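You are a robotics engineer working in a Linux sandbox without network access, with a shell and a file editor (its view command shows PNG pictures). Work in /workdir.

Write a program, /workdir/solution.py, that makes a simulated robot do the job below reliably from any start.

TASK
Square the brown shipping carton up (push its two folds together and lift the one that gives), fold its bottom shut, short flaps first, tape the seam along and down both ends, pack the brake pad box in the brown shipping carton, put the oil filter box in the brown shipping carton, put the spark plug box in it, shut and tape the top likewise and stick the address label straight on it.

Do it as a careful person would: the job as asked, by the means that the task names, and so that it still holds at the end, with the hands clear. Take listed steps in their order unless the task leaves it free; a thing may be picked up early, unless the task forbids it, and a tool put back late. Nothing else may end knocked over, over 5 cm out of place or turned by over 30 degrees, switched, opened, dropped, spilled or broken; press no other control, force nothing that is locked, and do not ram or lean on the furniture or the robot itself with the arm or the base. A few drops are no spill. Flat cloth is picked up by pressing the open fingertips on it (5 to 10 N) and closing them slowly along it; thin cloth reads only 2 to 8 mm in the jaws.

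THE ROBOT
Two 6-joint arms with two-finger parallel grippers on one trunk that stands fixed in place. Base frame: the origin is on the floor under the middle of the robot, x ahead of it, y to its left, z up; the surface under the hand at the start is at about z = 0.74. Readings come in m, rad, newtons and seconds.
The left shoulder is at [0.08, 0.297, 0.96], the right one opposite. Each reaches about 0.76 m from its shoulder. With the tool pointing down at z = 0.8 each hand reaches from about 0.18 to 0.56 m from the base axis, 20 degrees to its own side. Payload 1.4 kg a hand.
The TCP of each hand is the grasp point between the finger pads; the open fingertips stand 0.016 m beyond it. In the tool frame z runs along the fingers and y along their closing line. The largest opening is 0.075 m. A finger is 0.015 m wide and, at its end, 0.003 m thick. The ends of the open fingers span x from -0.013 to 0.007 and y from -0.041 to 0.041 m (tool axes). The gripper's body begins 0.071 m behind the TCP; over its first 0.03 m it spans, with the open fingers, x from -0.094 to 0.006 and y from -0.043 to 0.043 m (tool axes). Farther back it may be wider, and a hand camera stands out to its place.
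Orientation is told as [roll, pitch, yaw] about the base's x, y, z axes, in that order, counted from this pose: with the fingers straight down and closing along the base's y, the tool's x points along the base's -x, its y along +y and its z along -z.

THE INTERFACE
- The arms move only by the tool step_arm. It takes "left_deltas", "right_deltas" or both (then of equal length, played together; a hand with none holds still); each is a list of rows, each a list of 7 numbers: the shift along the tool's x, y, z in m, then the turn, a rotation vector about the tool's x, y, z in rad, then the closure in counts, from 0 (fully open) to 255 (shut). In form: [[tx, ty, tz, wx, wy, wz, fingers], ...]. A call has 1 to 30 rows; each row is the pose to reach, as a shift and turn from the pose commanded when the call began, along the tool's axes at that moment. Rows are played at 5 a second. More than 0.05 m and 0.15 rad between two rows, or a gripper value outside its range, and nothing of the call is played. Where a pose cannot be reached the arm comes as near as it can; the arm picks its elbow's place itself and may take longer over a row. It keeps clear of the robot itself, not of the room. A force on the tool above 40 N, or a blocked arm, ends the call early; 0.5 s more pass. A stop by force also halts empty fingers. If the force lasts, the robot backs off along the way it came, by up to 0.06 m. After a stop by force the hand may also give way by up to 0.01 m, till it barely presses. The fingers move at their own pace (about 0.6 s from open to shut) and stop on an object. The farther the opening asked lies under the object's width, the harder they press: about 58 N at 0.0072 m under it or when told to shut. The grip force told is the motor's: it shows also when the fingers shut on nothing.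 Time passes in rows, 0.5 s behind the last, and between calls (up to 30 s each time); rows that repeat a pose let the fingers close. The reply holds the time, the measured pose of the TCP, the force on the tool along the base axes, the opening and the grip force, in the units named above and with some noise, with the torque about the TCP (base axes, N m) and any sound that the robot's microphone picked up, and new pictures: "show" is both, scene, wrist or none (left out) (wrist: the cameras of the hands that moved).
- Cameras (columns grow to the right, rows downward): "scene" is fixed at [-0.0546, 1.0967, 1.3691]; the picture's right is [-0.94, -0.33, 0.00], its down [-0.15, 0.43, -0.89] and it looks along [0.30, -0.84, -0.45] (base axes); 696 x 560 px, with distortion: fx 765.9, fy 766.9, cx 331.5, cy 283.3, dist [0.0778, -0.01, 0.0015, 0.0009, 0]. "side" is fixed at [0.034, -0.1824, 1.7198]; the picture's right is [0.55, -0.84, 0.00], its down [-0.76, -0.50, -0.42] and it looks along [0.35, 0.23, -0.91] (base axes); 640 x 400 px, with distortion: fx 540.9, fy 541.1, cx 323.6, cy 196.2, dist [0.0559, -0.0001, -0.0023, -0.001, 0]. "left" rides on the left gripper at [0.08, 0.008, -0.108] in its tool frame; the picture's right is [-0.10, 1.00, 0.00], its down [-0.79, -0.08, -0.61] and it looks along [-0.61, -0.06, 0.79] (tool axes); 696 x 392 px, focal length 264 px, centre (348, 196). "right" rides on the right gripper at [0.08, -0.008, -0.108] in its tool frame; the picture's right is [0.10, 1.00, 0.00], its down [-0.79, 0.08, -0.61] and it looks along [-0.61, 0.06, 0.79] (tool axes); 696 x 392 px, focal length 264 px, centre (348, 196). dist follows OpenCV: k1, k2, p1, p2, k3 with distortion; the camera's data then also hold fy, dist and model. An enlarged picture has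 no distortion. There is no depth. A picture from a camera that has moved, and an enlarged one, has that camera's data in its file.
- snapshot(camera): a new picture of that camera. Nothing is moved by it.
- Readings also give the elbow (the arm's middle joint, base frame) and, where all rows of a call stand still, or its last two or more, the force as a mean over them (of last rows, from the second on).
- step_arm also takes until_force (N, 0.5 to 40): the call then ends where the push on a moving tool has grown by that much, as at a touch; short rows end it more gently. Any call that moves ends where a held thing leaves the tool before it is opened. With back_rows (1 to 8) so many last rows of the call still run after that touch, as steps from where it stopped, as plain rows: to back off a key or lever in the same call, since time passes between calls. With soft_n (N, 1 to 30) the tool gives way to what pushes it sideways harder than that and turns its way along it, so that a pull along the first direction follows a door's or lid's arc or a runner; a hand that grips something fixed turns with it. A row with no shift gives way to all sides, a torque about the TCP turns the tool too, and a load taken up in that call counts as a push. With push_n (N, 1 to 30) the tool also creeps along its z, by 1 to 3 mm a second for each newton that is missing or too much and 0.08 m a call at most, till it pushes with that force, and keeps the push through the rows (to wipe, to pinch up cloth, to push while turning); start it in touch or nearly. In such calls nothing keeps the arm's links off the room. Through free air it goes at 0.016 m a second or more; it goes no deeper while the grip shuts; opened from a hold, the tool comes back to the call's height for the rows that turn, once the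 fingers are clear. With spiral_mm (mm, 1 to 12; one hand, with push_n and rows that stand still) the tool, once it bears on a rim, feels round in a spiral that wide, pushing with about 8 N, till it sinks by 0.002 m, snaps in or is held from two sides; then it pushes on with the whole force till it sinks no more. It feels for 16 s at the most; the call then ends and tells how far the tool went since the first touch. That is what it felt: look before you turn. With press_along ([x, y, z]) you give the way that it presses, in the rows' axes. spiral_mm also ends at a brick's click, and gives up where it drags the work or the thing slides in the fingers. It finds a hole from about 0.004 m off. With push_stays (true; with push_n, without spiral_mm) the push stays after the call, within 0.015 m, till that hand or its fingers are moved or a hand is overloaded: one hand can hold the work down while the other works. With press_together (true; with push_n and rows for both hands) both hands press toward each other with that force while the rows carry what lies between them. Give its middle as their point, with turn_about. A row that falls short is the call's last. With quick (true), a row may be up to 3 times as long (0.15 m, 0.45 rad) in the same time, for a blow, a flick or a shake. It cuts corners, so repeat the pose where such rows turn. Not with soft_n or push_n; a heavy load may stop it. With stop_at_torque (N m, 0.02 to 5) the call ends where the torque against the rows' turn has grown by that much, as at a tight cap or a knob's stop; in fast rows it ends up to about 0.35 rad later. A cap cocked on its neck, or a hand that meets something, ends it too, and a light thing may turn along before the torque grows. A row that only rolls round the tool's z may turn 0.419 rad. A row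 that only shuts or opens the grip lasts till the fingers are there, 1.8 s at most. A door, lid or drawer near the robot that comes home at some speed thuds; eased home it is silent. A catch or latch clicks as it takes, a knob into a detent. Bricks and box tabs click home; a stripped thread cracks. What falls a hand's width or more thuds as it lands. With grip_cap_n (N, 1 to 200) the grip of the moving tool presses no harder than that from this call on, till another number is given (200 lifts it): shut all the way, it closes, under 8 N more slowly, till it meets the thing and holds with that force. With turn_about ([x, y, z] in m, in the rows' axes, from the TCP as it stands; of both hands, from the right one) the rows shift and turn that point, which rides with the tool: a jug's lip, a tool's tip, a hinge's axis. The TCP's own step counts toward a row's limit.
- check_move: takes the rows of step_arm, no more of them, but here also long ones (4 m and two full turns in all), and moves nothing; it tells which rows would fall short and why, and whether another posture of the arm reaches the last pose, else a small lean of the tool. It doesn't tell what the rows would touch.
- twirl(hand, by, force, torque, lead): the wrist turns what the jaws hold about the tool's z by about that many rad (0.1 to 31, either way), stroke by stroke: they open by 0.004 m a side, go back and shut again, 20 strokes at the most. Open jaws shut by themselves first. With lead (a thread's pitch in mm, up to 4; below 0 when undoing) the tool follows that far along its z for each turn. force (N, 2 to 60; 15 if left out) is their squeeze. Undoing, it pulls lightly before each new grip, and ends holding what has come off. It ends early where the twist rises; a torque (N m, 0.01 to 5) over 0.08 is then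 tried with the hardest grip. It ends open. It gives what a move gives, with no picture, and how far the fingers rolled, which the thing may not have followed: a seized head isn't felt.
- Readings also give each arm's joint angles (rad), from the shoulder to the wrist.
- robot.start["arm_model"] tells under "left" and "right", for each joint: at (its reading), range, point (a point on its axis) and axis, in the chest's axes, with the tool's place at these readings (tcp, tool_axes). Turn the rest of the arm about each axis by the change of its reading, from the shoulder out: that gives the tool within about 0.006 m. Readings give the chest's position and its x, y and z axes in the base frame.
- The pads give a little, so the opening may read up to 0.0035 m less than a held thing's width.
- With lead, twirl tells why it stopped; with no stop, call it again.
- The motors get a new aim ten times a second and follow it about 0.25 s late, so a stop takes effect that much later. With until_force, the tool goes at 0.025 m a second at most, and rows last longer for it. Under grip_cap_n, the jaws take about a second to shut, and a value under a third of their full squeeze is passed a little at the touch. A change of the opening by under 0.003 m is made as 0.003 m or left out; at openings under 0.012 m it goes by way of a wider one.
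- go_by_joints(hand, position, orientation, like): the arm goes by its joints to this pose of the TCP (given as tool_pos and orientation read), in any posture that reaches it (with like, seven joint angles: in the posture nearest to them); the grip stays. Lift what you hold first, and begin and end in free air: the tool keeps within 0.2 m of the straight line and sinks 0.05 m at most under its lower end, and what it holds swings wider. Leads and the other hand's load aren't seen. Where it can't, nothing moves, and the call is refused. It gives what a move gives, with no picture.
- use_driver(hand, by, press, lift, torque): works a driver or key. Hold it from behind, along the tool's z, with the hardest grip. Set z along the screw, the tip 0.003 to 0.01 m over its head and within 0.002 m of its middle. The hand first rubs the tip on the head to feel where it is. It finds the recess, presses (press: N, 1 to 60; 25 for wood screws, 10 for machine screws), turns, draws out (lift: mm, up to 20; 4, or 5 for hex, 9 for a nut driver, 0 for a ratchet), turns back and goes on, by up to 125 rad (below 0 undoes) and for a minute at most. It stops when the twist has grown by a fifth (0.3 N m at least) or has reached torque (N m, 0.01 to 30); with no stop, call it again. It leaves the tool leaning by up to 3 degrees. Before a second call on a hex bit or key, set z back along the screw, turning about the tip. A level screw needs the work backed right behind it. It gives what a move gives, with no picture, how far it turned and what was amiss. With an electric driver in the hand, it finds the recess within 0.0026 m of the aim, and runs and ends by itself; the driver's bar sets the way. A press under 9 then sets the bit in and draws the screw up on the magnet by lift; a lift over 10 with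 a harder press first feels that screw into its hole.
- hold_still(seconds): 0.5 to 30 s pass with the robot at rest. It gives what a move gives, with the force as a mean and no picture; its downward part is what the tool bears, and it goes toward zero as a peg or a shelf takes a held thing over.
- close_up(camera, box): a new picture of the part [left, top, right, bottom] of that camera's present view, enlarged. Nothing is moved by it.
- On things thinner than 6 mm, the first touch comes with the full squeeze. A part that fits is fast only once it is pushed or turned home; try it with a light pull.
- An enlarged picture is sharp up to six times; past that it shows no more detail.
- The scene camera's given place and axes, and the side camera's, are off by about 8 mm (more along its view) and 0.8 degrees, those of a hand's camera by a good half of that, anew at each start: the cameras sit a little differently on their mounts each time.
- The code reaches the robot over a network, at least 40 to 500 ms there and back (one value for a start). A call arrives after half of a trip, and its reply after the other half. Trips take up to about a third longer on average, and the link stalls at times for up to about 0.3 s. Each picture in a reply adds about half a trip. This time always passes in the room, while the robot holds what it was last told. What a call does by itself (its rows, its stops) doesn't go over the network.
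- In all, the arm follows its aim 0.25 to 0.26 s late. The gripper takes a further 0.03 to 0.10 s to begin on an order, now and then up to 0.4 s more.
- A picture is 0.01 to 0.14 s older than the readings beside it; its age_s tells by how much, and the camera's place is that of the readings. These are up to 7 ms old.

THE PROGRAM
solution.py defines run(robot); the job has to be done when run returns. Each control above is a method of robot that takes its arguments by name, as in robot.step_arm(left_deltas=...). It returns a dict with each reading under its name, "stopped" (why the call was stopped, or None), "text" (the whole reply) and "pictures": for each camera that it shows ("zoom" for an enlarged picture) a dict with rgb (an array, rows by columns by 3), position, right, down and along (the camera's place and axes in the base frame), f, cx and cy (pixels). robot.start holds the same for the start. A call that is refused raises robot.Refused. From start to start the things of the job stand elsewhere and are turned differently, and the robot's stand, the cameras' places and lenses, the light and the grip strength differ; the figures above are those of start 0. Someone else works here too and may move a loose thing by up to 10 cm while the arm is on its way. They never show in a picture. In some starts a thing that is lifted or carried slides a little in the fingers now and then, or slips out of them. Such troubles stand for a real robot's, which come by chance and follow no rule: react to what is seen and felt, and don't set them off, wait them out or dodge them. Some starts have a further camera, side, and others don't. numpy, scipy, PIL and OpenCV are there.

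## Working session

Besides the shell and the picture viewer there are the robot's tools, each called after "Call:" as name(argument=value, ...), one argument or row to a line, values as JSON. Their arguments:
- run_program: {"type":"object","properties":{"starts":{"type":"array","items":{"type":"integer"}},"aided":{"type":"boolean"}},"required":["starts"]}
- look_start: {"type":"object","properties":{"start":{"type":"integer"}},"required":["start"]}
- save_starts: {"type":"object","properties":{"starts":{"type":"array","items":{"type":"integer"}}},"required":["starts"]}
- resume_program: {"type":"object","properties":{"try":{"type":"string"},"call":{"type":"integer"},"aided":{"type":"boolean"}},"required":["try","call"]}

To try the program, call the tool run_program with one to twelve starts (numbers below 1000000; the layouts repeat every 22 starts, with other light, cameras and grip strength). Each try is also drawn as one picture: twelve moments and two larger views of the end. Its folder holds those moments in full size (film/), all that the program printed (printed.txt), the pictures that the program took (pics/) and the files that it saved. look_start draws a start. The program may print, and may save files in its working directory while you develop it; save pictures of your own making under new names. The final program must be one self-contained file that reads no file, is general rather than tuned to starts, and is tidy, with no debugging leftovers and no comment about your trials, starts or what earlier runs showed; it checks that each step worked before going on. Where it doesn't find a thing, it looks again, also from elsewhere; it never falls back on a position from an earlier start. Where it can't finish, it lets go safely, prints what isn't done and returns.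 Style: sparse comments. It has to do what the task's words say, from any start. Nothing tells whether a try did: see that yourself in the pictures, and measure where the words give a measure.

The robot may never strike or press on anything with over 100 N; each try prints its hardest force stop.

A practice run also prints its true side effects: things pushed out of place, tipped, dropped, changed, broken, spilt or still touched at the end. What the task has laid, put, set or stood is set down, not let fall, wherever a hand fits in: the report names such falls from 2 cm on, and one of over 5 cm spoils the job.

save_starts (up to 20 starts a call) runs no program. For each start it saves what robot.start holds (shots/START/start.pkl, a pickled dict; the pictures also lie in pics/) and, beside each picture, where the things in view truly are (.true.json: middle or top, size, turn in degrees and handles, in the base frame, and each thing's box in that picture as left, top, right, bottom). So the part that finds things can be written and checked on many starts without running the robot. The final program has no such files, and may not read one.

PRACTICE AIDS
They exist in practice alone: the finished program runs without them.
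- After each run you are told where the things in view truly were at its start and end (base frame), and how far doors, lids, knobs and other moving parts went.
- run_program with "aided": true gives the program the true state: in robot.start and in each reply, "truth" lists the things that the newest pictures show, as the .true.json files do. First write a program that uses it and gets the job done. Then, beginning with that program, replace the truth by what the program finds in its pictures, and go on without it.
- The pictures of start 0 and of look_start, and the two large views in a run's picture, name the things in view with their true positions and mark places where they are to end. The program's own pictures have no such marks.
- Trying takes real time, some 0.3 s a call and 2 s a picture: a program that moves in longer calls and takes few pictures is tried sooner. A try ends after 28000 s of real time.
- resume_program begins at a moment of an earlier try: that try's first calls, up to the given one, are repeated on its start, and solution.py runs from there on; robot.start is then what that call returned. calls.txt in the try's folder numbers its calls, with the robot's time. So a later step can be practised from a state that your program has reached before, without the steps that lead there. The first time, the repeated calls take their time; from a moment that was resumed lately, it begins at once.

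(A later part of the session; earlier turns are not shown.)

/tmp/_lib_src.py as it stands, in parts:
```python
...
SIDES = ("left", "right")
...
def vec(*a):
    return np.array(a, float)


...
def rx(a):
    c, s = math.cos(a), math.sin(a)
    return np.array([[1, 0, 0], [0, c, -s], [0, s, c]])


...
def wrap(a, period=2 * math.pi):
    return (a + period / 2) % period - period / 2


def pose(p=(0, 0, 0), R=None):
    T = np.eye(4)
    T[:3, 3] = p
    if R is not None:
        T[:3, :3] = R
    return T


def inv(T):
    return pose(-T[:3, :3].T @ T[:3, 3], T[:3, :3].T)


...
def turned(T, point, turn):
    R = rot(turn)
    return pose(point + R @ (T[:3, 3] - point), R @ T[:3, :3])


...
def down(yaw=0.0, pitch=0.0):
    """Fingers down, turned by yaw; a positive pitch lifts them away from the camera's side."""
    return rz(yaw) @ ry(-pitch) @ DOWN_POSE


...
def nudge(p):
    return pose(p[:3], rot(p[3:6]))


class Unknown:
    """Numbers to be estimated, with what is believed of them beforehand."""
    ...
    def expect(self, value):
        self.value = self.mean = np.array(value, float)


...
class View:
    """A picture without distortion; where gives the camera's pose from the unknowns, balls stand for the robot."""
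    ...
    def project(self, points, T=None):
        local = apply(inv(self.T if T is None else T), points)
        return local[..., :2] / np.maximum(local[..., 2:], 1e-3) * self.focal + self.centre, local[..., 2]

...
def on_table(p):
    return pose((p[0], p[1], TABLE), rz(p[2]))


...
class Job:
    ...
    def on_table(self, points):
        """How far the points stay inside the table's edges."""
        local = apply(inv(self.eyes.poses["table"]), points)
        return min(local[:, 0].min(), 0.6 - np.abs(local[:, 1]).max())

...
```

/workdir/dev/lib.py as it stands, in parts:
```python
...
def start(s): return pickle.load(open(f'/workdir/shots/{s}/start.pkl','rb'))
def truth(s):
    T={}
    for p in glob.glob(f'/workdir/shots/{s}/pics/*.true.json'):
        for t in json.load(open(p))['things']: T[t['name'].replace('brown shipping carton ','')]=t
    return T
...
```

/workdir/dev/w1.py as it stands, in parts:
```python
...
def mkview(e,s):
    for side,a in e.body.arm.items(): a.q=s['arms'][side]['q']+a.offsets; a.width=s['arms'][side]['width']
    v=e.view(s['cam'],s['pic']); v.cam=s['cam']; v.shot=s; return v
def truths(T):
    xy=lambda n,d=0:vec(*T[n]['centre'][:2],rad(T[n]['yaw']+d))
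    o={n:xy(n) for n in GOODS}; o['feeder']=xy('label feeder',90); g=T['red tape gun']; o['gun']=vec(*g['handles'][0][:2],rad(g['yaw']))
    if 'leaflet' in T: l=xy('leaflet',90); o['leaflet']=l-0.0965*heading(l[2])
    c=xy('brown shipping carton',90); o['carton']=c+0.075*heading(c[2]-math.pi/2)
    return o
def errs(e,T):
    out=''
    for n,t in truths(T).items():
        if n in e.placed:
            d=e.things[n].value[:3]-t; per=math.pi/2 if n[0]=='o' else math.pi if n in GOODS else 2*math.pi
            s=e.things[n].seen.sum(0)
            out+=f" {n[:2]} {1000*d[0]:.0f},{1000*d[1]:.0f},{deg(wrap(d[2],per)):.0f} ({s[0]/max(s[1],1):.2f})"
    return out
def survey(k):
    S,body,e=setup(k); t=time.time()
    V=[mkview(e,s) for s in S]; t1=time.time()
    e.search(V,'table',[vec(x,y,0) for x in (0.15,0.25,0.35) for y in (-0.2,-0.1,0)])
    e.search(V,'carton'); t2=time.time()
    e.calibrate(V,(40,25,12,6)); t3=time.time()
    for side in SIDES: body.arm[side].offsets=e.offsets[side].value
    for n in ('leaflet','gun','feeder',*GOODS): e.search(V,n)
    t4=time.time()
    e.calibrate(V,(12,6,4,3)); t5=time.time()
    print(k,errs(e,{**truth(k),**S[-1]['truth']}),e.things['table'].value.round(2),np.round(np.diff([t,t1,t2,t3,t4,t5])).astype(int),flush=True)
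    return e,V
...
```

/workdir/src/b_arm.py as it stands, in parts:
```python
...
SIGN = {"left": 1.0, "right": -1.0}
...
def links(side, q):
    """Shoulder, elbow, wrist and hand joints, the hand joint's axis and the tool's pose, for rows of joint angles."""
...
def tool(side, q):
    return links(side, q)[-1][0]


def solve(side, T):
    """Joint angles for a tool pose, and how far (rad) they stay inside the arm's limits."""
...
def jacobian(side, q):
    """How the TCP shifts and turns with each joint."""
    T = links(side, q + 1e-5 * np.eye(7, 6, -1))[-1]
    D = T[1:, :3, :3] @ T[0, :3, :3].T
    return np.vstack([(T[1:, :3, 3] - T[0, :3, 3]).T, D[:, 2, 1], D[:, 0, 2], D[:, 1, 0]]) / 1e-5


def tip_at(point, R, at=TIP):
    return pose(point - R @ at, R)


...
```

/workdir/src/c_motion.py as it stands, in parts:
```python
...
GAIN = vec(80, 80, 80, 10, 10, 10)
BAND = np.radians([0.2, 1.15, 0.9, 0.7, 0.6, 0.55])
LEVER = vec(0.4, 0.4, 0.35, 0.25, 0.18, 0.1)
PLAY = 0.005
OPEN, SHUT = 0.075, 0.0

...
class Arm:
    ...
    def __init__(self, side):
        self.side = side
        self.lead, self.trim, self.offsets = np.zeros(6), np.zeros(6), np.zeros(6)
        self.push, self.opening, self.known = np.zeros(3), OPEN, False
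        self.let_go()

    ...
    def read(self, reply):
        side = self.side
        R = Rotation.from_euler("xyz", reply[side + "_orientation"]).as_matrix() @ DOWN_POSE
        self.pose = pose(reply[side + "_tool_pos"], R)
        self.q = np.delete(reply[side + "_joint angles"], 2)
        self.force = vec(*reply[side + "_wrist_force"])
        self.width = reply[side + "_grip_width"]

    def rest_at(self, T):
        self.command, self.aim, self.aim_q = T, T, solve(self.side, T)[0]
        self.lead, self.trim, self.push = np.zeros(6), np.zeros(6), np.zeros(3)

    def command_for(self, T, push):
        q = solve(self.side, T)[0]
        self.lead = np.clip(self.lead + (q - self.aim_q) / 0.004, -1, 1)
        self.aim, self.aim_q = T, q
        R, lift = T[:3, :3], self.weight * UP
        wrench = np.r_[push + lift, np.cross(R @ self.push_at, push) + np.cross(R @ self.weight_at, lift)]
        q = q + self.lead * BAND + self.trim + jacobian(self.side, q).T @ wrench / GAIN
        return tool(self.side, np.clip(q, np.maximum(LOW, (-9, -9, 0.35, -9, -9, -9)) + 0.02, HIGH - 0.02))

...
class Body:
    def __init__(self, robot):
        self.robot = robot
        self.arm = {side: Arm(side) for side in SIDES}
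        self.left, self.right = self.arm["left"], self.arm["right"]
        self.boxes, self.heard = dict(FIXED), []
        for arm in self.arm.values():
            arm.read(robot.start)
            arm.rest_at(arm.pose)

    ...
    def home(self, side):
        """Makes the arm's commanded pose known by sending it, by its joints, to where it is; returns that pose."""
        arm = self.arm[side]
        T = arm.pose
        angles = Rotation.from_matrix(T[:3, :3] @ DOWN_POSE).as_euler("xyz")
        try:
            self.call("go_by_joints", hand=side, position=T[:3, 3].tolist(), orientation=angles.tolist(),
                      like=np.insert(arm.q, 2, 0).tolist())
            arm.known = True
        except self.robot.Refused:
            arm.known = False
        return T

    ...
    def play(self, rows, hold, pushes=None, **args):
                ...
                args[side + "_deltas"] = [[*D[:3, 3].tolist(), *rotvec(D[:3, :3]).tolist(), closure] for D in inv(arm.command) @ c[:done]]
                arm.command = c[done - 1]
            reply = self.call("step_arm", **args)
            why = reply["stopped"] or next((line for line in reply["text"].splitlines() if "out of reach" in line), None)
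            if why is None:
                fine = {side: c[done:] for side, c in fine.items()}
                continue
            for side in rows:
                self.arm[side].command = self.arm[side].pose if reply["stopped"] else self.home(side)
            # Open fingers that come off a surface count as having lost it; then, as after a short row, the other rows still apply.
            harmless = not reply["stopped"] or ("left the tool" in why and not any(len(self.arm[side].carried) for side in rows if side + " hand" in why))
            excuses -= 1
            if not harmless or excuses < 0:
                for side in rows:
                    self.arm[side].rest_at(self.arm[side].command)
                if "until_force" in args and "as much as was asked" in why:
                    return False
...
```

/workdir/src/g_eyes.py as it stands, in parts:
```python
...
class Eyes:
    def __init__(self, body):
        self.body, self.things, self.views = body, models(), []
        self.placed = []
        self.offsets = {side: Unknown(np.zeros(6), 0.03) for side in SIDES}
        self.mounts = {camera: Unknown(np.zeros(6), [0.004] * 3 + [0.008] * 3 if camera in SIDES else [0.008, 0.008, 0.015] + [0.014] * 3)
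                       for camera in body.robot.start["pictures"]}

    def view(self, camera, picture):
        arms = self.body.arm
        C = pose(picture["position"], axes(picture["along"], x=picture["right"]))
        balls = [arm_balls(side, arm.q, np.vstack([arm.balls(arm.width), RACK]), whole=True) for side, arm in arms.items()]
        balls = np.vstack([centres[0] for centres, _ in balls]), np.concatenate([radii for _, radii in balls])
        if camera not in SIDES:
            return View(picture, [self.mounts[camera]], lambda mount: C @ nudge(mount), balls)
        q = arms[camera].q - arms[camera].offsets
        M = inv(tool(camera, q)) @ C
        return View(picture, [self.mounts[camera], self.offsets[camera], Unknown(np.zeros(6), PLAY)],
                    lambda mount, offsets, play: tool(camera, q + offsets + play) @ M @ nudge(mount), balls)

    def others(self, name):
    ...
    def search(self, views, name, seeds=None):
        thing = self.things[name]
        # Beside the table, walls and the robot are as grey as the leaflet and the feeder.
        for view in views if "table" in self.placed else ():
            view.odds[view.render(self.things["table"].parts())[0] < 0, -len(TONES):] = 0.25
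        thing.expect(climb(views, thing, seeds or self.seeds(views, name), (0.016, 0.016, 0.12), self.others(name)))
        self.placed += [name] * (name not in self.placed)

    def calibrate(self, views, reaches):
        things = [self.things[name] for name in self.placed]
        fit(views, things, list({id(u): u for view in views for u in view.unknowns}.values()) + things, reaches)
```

View /tmp/m.png

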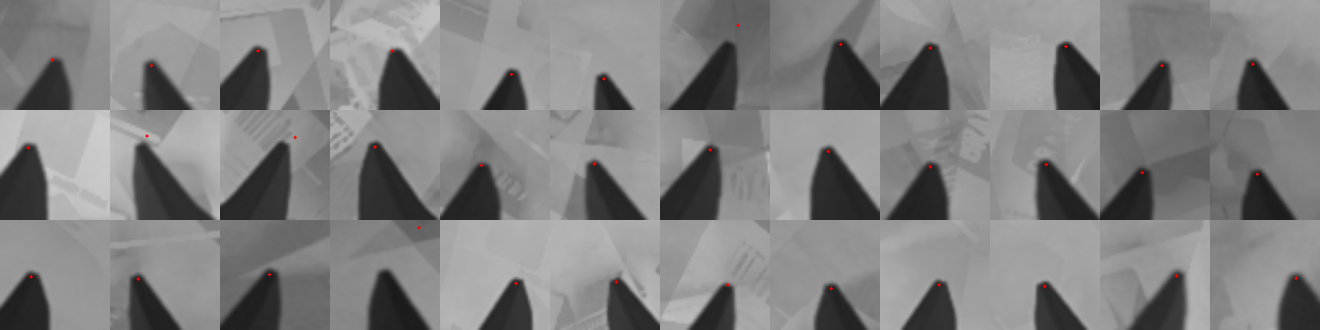

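```bash
cd /workdir; python3 - <<'E'
p='src/b_arm.py'; s=open(p).read()
s=s.replace('''def tip_at(''','''# Readings are off by joint offsets, a shift and a tilt of the base, and the sag of shoulder and wrist; least so at the hub.
HUB = {side: vec(0.43, 0.33 * SIGN[side], 1.05) for side in SIDES}
HUB_SHIFT = {side: jacobian(side, solve(side, pose(HUB[side], down(-0.4 * SIGN[side])))[0])[:3] for side in SIDES}
USUAL_FLAWS = vec(0, 0, 0, 0, 0, 0, 0, 0, 0, 0, -0.0115, 0.01, 0.018)
FLAW_SPREAD = vec(0.008, 0.003, 0.007, 0.038, 0.024, 0.036, 0.002, 0.001, 0.001, 0.003, 0.004, 0.005, 0.005)


def flawed(side, q, flaws):
    """The base's displacement and the joints' offsets that stand between these readings and the true pose."""
    shoulder, _, wrist, _, axis, _ = links(side, q)
    sag = vec(0, flaws[11] * (np.linalg.norm((wrist - shoulder)[0, :2]) - 0.35), 0, flaws[12] * axis[0, 2], 0, 0)
    return turned(pose(flaws[6:9] - HUB_SHIFT[side] @ flaws[:6]), HUB[side], (*flaws[9:11], 0)), flaws[:6] + sag


def true_tool(side, q, flaws):
    base, offsets = flawed(side, q, flaws)
    return base @ tool(side, q + offsets)


def tip_at(''',1)
open(p,'w').write(s)

p='src/c_motion.py'; s=open(p).read()
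s=s.replace("PLAY = 0.005\n","FLEX = 0.06\n")
s=s.replace("self.lead, self.trim, self.offsets = np.zeros(6), np.zeros(6), np.zeros(6)","self.lead, self.trim, self.strain, self.flaws = np.zeros(6), np.zeros(6), np.zeros(6), USUAL_FLAWS")
s=s.replace('''        self.pose = pose(reply[side + "_tool_pos"], R)
        self.q = np.delete(reply[side + "_joint angles"], 2)
        self.force = vec(*reply[side + "_wrist_force"])
        self.width = reply[side + "_grip_width"]

    def rest_at(self, T):
        self.command, self.aim, self.aim_q = T, T, solve(self.side, T)[0]
''','''        self.told, self.joints = pose(reply[side + "_tool_pos"], R), np.delete(reply[side + "_joint angles"], 2)
        self.force, self.width = vec(*reply[side + "_wrist_force"]), reply[side + "_grip_width"]
        self.locate()

    def locate(self):
        self.pose = true_tool(self.side, self.joints - FLEX * self.strain, self.flaws)
        self.q = solve(self.side, self.pose)[0]

    def rest_at(self, command):
        self.command, self.aim, self.aim_q = command, self.pose, self.q
''')
s=s.replace('''        q = q + self.lead * BAND + self.trim + jacobian(self.side, q).T @ wrench / GAIN
''','''        self.strain = jacobian(self.side, q).T @ wrench / GAIN
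        base, offsets = flawed(self.side, q, self.flaws)
        q = solve(self.side, inv(base) @ T)[0] - offsets + self.lead * BAND + self.trim + (1 + FLEX) * self.strain
''')
s=s.replace('''        T = arm.pose
        angles''','''        T = arm.told
        angles''').replace("like=np.insert(arm.q, 2, 0)","like=np.insert(arm.joints, 2, 0)").replace("arm.rest_at(arm.pose)","arm.rest_at(arm.told)")
s=s.replace('self.arm[side].command = self.arm[side].pose if','self.arm[side].command = self.arm[side].told if')
open(p,'w').write(s)

p='src/g_eyes.py'; s=open(p).read()
s=s.replace('''        self.offsets = {side: Unknown(np.zeros(6), 0.03) for side in SIDES}
        self.mounts = {camera: Unknown(np.zeros(6), [0.004] * 3 + [0.008] * 3 if camera in SIDES else [0.008, 0.008, 0.015] + [0.014] * 3)
                       for camera in body.robot.start["pictures"]}''','''        self.flaws = {side: Unknown(USUAL_FLAWS, FLAW_SPREAD) for side in SIDES}
        self.mounts = {camera: Unknown(np.zeros(6), vec(3, 3, 6.5, 5, 5, 5) * (0.001 if camera in SIDES else 0.0018))
                       for camera in body.robot.start["pictures"]}''')
s=s.replace('''        q = arms[camera].q - arms[camera].offsets
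        M = inv(tool(camera, q)) @ C
        return View(picture, [self.mounts[camera], self.offsets[camera], Unknown(np.zeros(6), PLAY)],
                    lambda mount, offsets, play: tool(camera, q + offsets + play) @ M @ nudge(mount), balls)
''','''        q, M = arms[camera].joints - FLEX * arms[camera].strain, inv(arms[camera].told) @ C
        self.lens[camera] = M
        return View(picture, [self.mounts[camera], self.flaws[camera], Unknown(np.zeros(6), 0.0022)],
                    lambda mount, flaws, play: true_tool(camera, q + play, flaws) @ M @ nudge(mount), balls)

    def sight_fingers(self, side, views):
        """Narrows down a hand camera's mount by where its pictures show the open fingertips."""
        mount, light = self.mounts[side], np.percentile([np.exp(view.image[..., 2]) for view in views], 70, axis=0)

        def tips(p):
            return views[0].project([(0.0045, y, 0.014) for y in (-0.0395, 0.0395)], self.lens[side] @ nudge(p))[0].ravel()
        found = []
        for u, v in np.int32(tips(mount.mean).reshape(2, 2)) - 28:
            window = light[v:v + 56, u:u + 56]
            blobs = ndimage.label(window < np.percentile(window, (2, 75)).mean())[0]
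            rows, columns = np.nonzero(blobs == np.bincount(blobs[-1], blobs[-1] > 0).argmax())
            found += [u + columns[:25].mean(), v + rows[:25].mean()]
        miss = found - tips(mount.mean)
        self.found[side] = found  # dev
        if np.abs(miss).max() < 25:
            J = np.array([tips(mount.mean + 1e-5 * e) - tips(mount.mean) for e in np.eye(6)]).T / 1e-5
            mount.trust = mount.trust + J.T @ J
            mount.expect(mount.mean + np.linalg.solve(mount.trust, J.T @ miss))
''')
s=s.replace("        self.placed = []\n","        self.placed, self.lens = [], {}\n        self.found = {}  # dev\n")
open(p,'w').write(s)

p='dev/w1.py'; s=open(p).read()
s=s.replace("a.q=s['arms'][side]['q']+a.offsets; a.width","a.joints=s['arms'][side]['q']; a.told=s['arms'][side]['pose']; a.strain=s['arms'][side].get('strain',np.zeros(6)); a.carried=s['arms'][side].get('carried',np.zeros((0,4))); a.locate(); a.width")
s=s.replace("    e.search(V,'table'","    for side in SIDES: e.sight_fingers(side,[v for v in V if v.cam==side])\n    e.search(V,'table'")
s=s.replace("body.arm[side].offsets=e.offsets[side].value","body.arm[side].flaws=e.flaws[side].value")
s=s[:s.index("    print(k,errs")]+'''    T={**truth(k),**S[-1]['truth']}; line=f"{k} {errs(e,T)} t={t5-t:.0f}"
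    est={s:e.flaws[s].value for s in SIDES}; c0=on_table(e.things['carton'].value)
    for n,p in truths(T).items():
        if n!='leaflet': th=e.things[n]; p[2]=th.value[2]+wrap(p[2]-th.value[2],math.pi/2); th.mean=np.r_[p,th.value[3:]]; th.trust[:3,:3]=np.diag(1/vec(.0004,.0004,.005)**2)
    e.calibrate(V,(8,4,3)); c1=on_table(e.things['carton'].value)
    for s in SIDES:
        for P in (pose((.4,.1*SIGN[s],.78),down()),pose((.42,.1*SIGN[s],.84),rx(-SIGN[s]*.6)@down(0,1.0))):
            q=solve(s,P)[0]; line+=f" {s[0]}{(1000*((inv(c0)@true_tool(s,q,est[s]))-(inv(c1)@true_tool(s,q,e.flaws[s].value)))[:3,3]).round().astype(int)}"
    return line,{s:(e.flaws[s].value,e.flaws[s].covariance,e.mounts[s].value-e.mounts[s].mean) for s in SIDES}
if __name__=='__main__':
    from multiprocessing import Pool
    R=Pool(2).map(survey,[int(a) if a.isdigit() else a for a in sys.argv[1:]] or range(22))
    for r in R: print(re.sub(r' \\((0.[6-9].|1.00)\\)','',r[0]).replace('-0','0'))
    for s in SIDES:
        F=np.array([r[1][s][0] for r in R]); print(s,(1000*F.mean(0)).round(1),(1000*F.std(0)).round(1),(1000*np.mean([r[1][s][2] for r in R],0)).round(1))
    I=[np.linalg.inv(r[1][s][1])-np.diag(FLAW_SPREAD**-2.) for r in R for s in SIDES]; X=[r[1][s][0]-USUAL_FLAWS for r in R for s in SIDES]; P=np.diag(FLAW_SPREAD**-2.)
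    A=sum(P-P@np.linalg.inv(i+P)@P for i in I)+P*1; print('new mean',(USUAL_FLAWS+np.linalg.solve(A,sum(P@x for x in X))).round(4).tolist())
'''
open(p,'w').write(s)
E
cd dev; time python3 w1.py
```

```text
0  br -1,2,0 oi -1,3,-1 sp -1,2,0 fe -1,0,-1 gu 3,1,1 ca -2,2,0 t=7 l[0 0 0] l[0 0 0] r[ 1 -1  0] r[ 1 -1  0]
1  br 2,0,-1 oi 0,-2,-2 sp 1,2,0 fe 2,-1,-1 gu 5,0,1 ca 1,-1,0 t=8 l[1 1 0] l[1 1 0] r[0 0 0] r[0 0 0]
2  br 0,0,1 oi -1,1,1 sp 1,0,0 fe 1,0,0 gu 6,2,1 ca 0,1,0 t=7 l[ 0 -1  0] l[ 0 -1  0] r[1 0 0] r[1 0 0]
3  br 0,2,1 oi 0,2,-2 sp 0,1,0 fe 420,-478,39 (0.00) gu 5,2,1 le 6,-1,0 ca 1,1,0 t=7 l[0 0 0] l[0 0 0] r[0 0 0] r[1 0 0]
4  br -1,-1,0 oi -1,0,0 sp -1,0,0 fe 2,-1,-1 gu 6,2,0 ca 61,42,91 (0.41) t=7 l[-51  52   0] l[-51  52   0] r[-51  53   0] r[-51  53  -1]
5  br 0,-1,0 oi 1,0,-1 sp -1,-1,0 fe 1,-2,0 gu 4,1,1 le 1,-1,0 ca 0,-1,0 t=7 l[0 0 0] l[0 0 0] r[0 0 0] r[ 1  0 -1]
6  br 0,-1,0 oi 1,0,-1 sp 1,0,-1 fe 0,-2,0 gu 4,-1,1 ca 1,0,0 t=7 l[0 0 0] l[0 0 0] r[0 0 0] r[0 0 0]
7  br 0,1,0 oi 0,1,0 sp 0,1,0 fe 1,0,0 gu 4,-1,1 le 1,-2,0 ca 0,0,0 t=6 l[0 0 0] l[0 0 0] r[0 0 0] r[0 0 0]
8  br 1,1,0 oi 1,0,0 sp 0,2,0 fe 1,-1,0 gu 4,2,1 ca -37,-63,-89 (0.38) t=6 l[-50  55   0] l[-50  55  -1] r[-50  52   0] r[-50  52   0]
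9  br -1,0,0 oi -2,0,0 sp -1,-2,-1 fe 0,-1,0 gu 2,1,0 ca -2,-1,0 t=7 l[0 0 0] l[0 0 0] r[1 0 0] r[1 0 0]
10  br 0,1,0 oi 0,1,0 sp 0,0,-1 fe 369,742,-21 (0.05) gu 9,-1,2 (0.46) le -103,-45,-24 (0.09) ca 2,1,0 (0.48) t=7 l[0 0 0] l[-1  0  0] r[-3  2  0] r[-4  0  6]
11  br 0,0,0 oi 0,-1,-2 sp 1,0,-1 fe 1,-2,0 gu 4,2,0 ca 0,-1,-1 t=7 l[-1  1  0] l[-1  1  0] r[0 0 0] r[ 0  0 -1]
12  br -1,0,0 oi -1,3,0 sp -1,0,-1 fe 440,823,31 (0.00) gu 6,0,1 ca 0,0,0 t=7 l[0 0 0] l[0 0 0] r[0 0 0] r[ 0  0 -1]
13  br 1,1,0 oi 1,1,0 sp 2,1,0 fe 0,0,-1 gu 3,3,0 le 2,1,0 ca -1,0,0 t=7 l[0 0 0] l[0 0 0] r[0 0 0] r[0 0 0]
14  br 1,0,0 oi 0,1,-1 sp 0,1,0 fe 1,0,0 gu 4,2,0 le 4,-1,-1 ca 0,1,0 t=7 l[0 0 0] l[ 1 -1  0] r[ 1 -1  0] r[ 1  0 -1]
15  br -1,2,0 oi -2,1,0 sp -2,1,-1 fe -1,0,0 gu 4,1,1 ca 48,-53,91 (0.37) t=7 l[52 49  0] l[52 49  0] r[52 50  0] r[52 50  0]
16  br -1,1,-1 oi -1,1,1 sp -1,1,-1 fe 493,808,23 (0.00) gu 5,0,1 ca 0,1,0 t=7 l[0 0 0] l[0 0 0] r[ 0 -1  0] r[ 0 -1  0]
17  br 2,-1,-1 oi 1,1,-1 sp 1,0,0 fe 470,-218,-24 (0.00) gu 4,3,0 ca 0,0,-1 t=7 l[0 0 0] l[0 0 0] r[1 0 0] r[1 0 0]
18  br 1,1,0 oi 1,0,-1 sp 1,0,-1 fe 0,-1,0 gu 1,3,0 ca -1,-1,-1 t=7 l[0 0 0] l[0 0 0] r[0 0 0] r[0 0 0]
19  br -1,1,-1 oi -1,1,0 sp -3,0,-1 fe 1,-1,0 gu 5,-1,2 ca -1,0,0 t=7 l[0 1 0] l[-1  1  0] r[0 0 0] r[0 0 0]
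20  br -1,0,0 oi -1,1,-1 sp -1,1,-1 fe 498,630,-4 (0.00) gu 4,0,1 ca -2,-1,0 t=7 l[0 1 0] l[-1  1  0] r[0 0 0] r[0 0 0]
21  br -3,1,0 oi -2,1,-1 sp -3,2,0 fe -3,0,0 gu 1,2,1 le 0,0,0 ca -2,1,0 t=8 l[0 0 0] l[0 0 1] r[0 0 0] r[0 0 0]
left [  2.5   1.1  -0.9  -2.1   6.6  -9.1   0.4  -0.6   0.4   2.  -11.1  10.4  18.8] [ 4.9  0.7  3.5 38.7 19.  36.   0.7  0.4  0.3  1.1  2.1  0.3  1.1] [ 0.1  0.3 -0.9  0.8 -0.7 -0.9]
right [-3.2  1.4  3.9 25.4 -2.2 -2.4 -1.1  0.2 -0.3  0.4 -9.4 10.4 18.2] [ 6.2  0.6  3.5 30.  23.2 34.1  0.6  0.5  0.4  1.3  3.   0.5  0.9] [-0.2 -0.1 -0.5 -0.8 -0.3  1.5]
new mean [-0.0006, 0.004, -0.0001, 0.0112, 0.0019, -0.0058, -0.0003, -0.0004, -0.0001, 0.0024, -0.0107, 0.0152, 0.0197]
real	1m47.088s
user	3m15.943s
sys	0m0.659s
```

```bash
cd /workdir; wc src/*.py dev/hooks.py
```

```text
   122    374   2647 src/a_geom.py
   219   1479  10492 src/b_arm.py
   273   1610  13988 src/c_motion.py
    88    604   4320 src/d_things.py
   292   2043  16524 src/e_vision.py
    40    260   2082 src/f_models.py
    82    554   4962 src/g_eyes.py
   120    684   5674 src/h_move.py
   161   1285  10414 src/i_fold.py
   123    730   6402 src/j_tape.py
    85    550   4557 src/k_pack.py
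    57    388   3272 src/l_label.py
   104    564   5594 src/y_job.py
   151   1113   9302 dev/hooks.py
  1917  12238 100230 total
```

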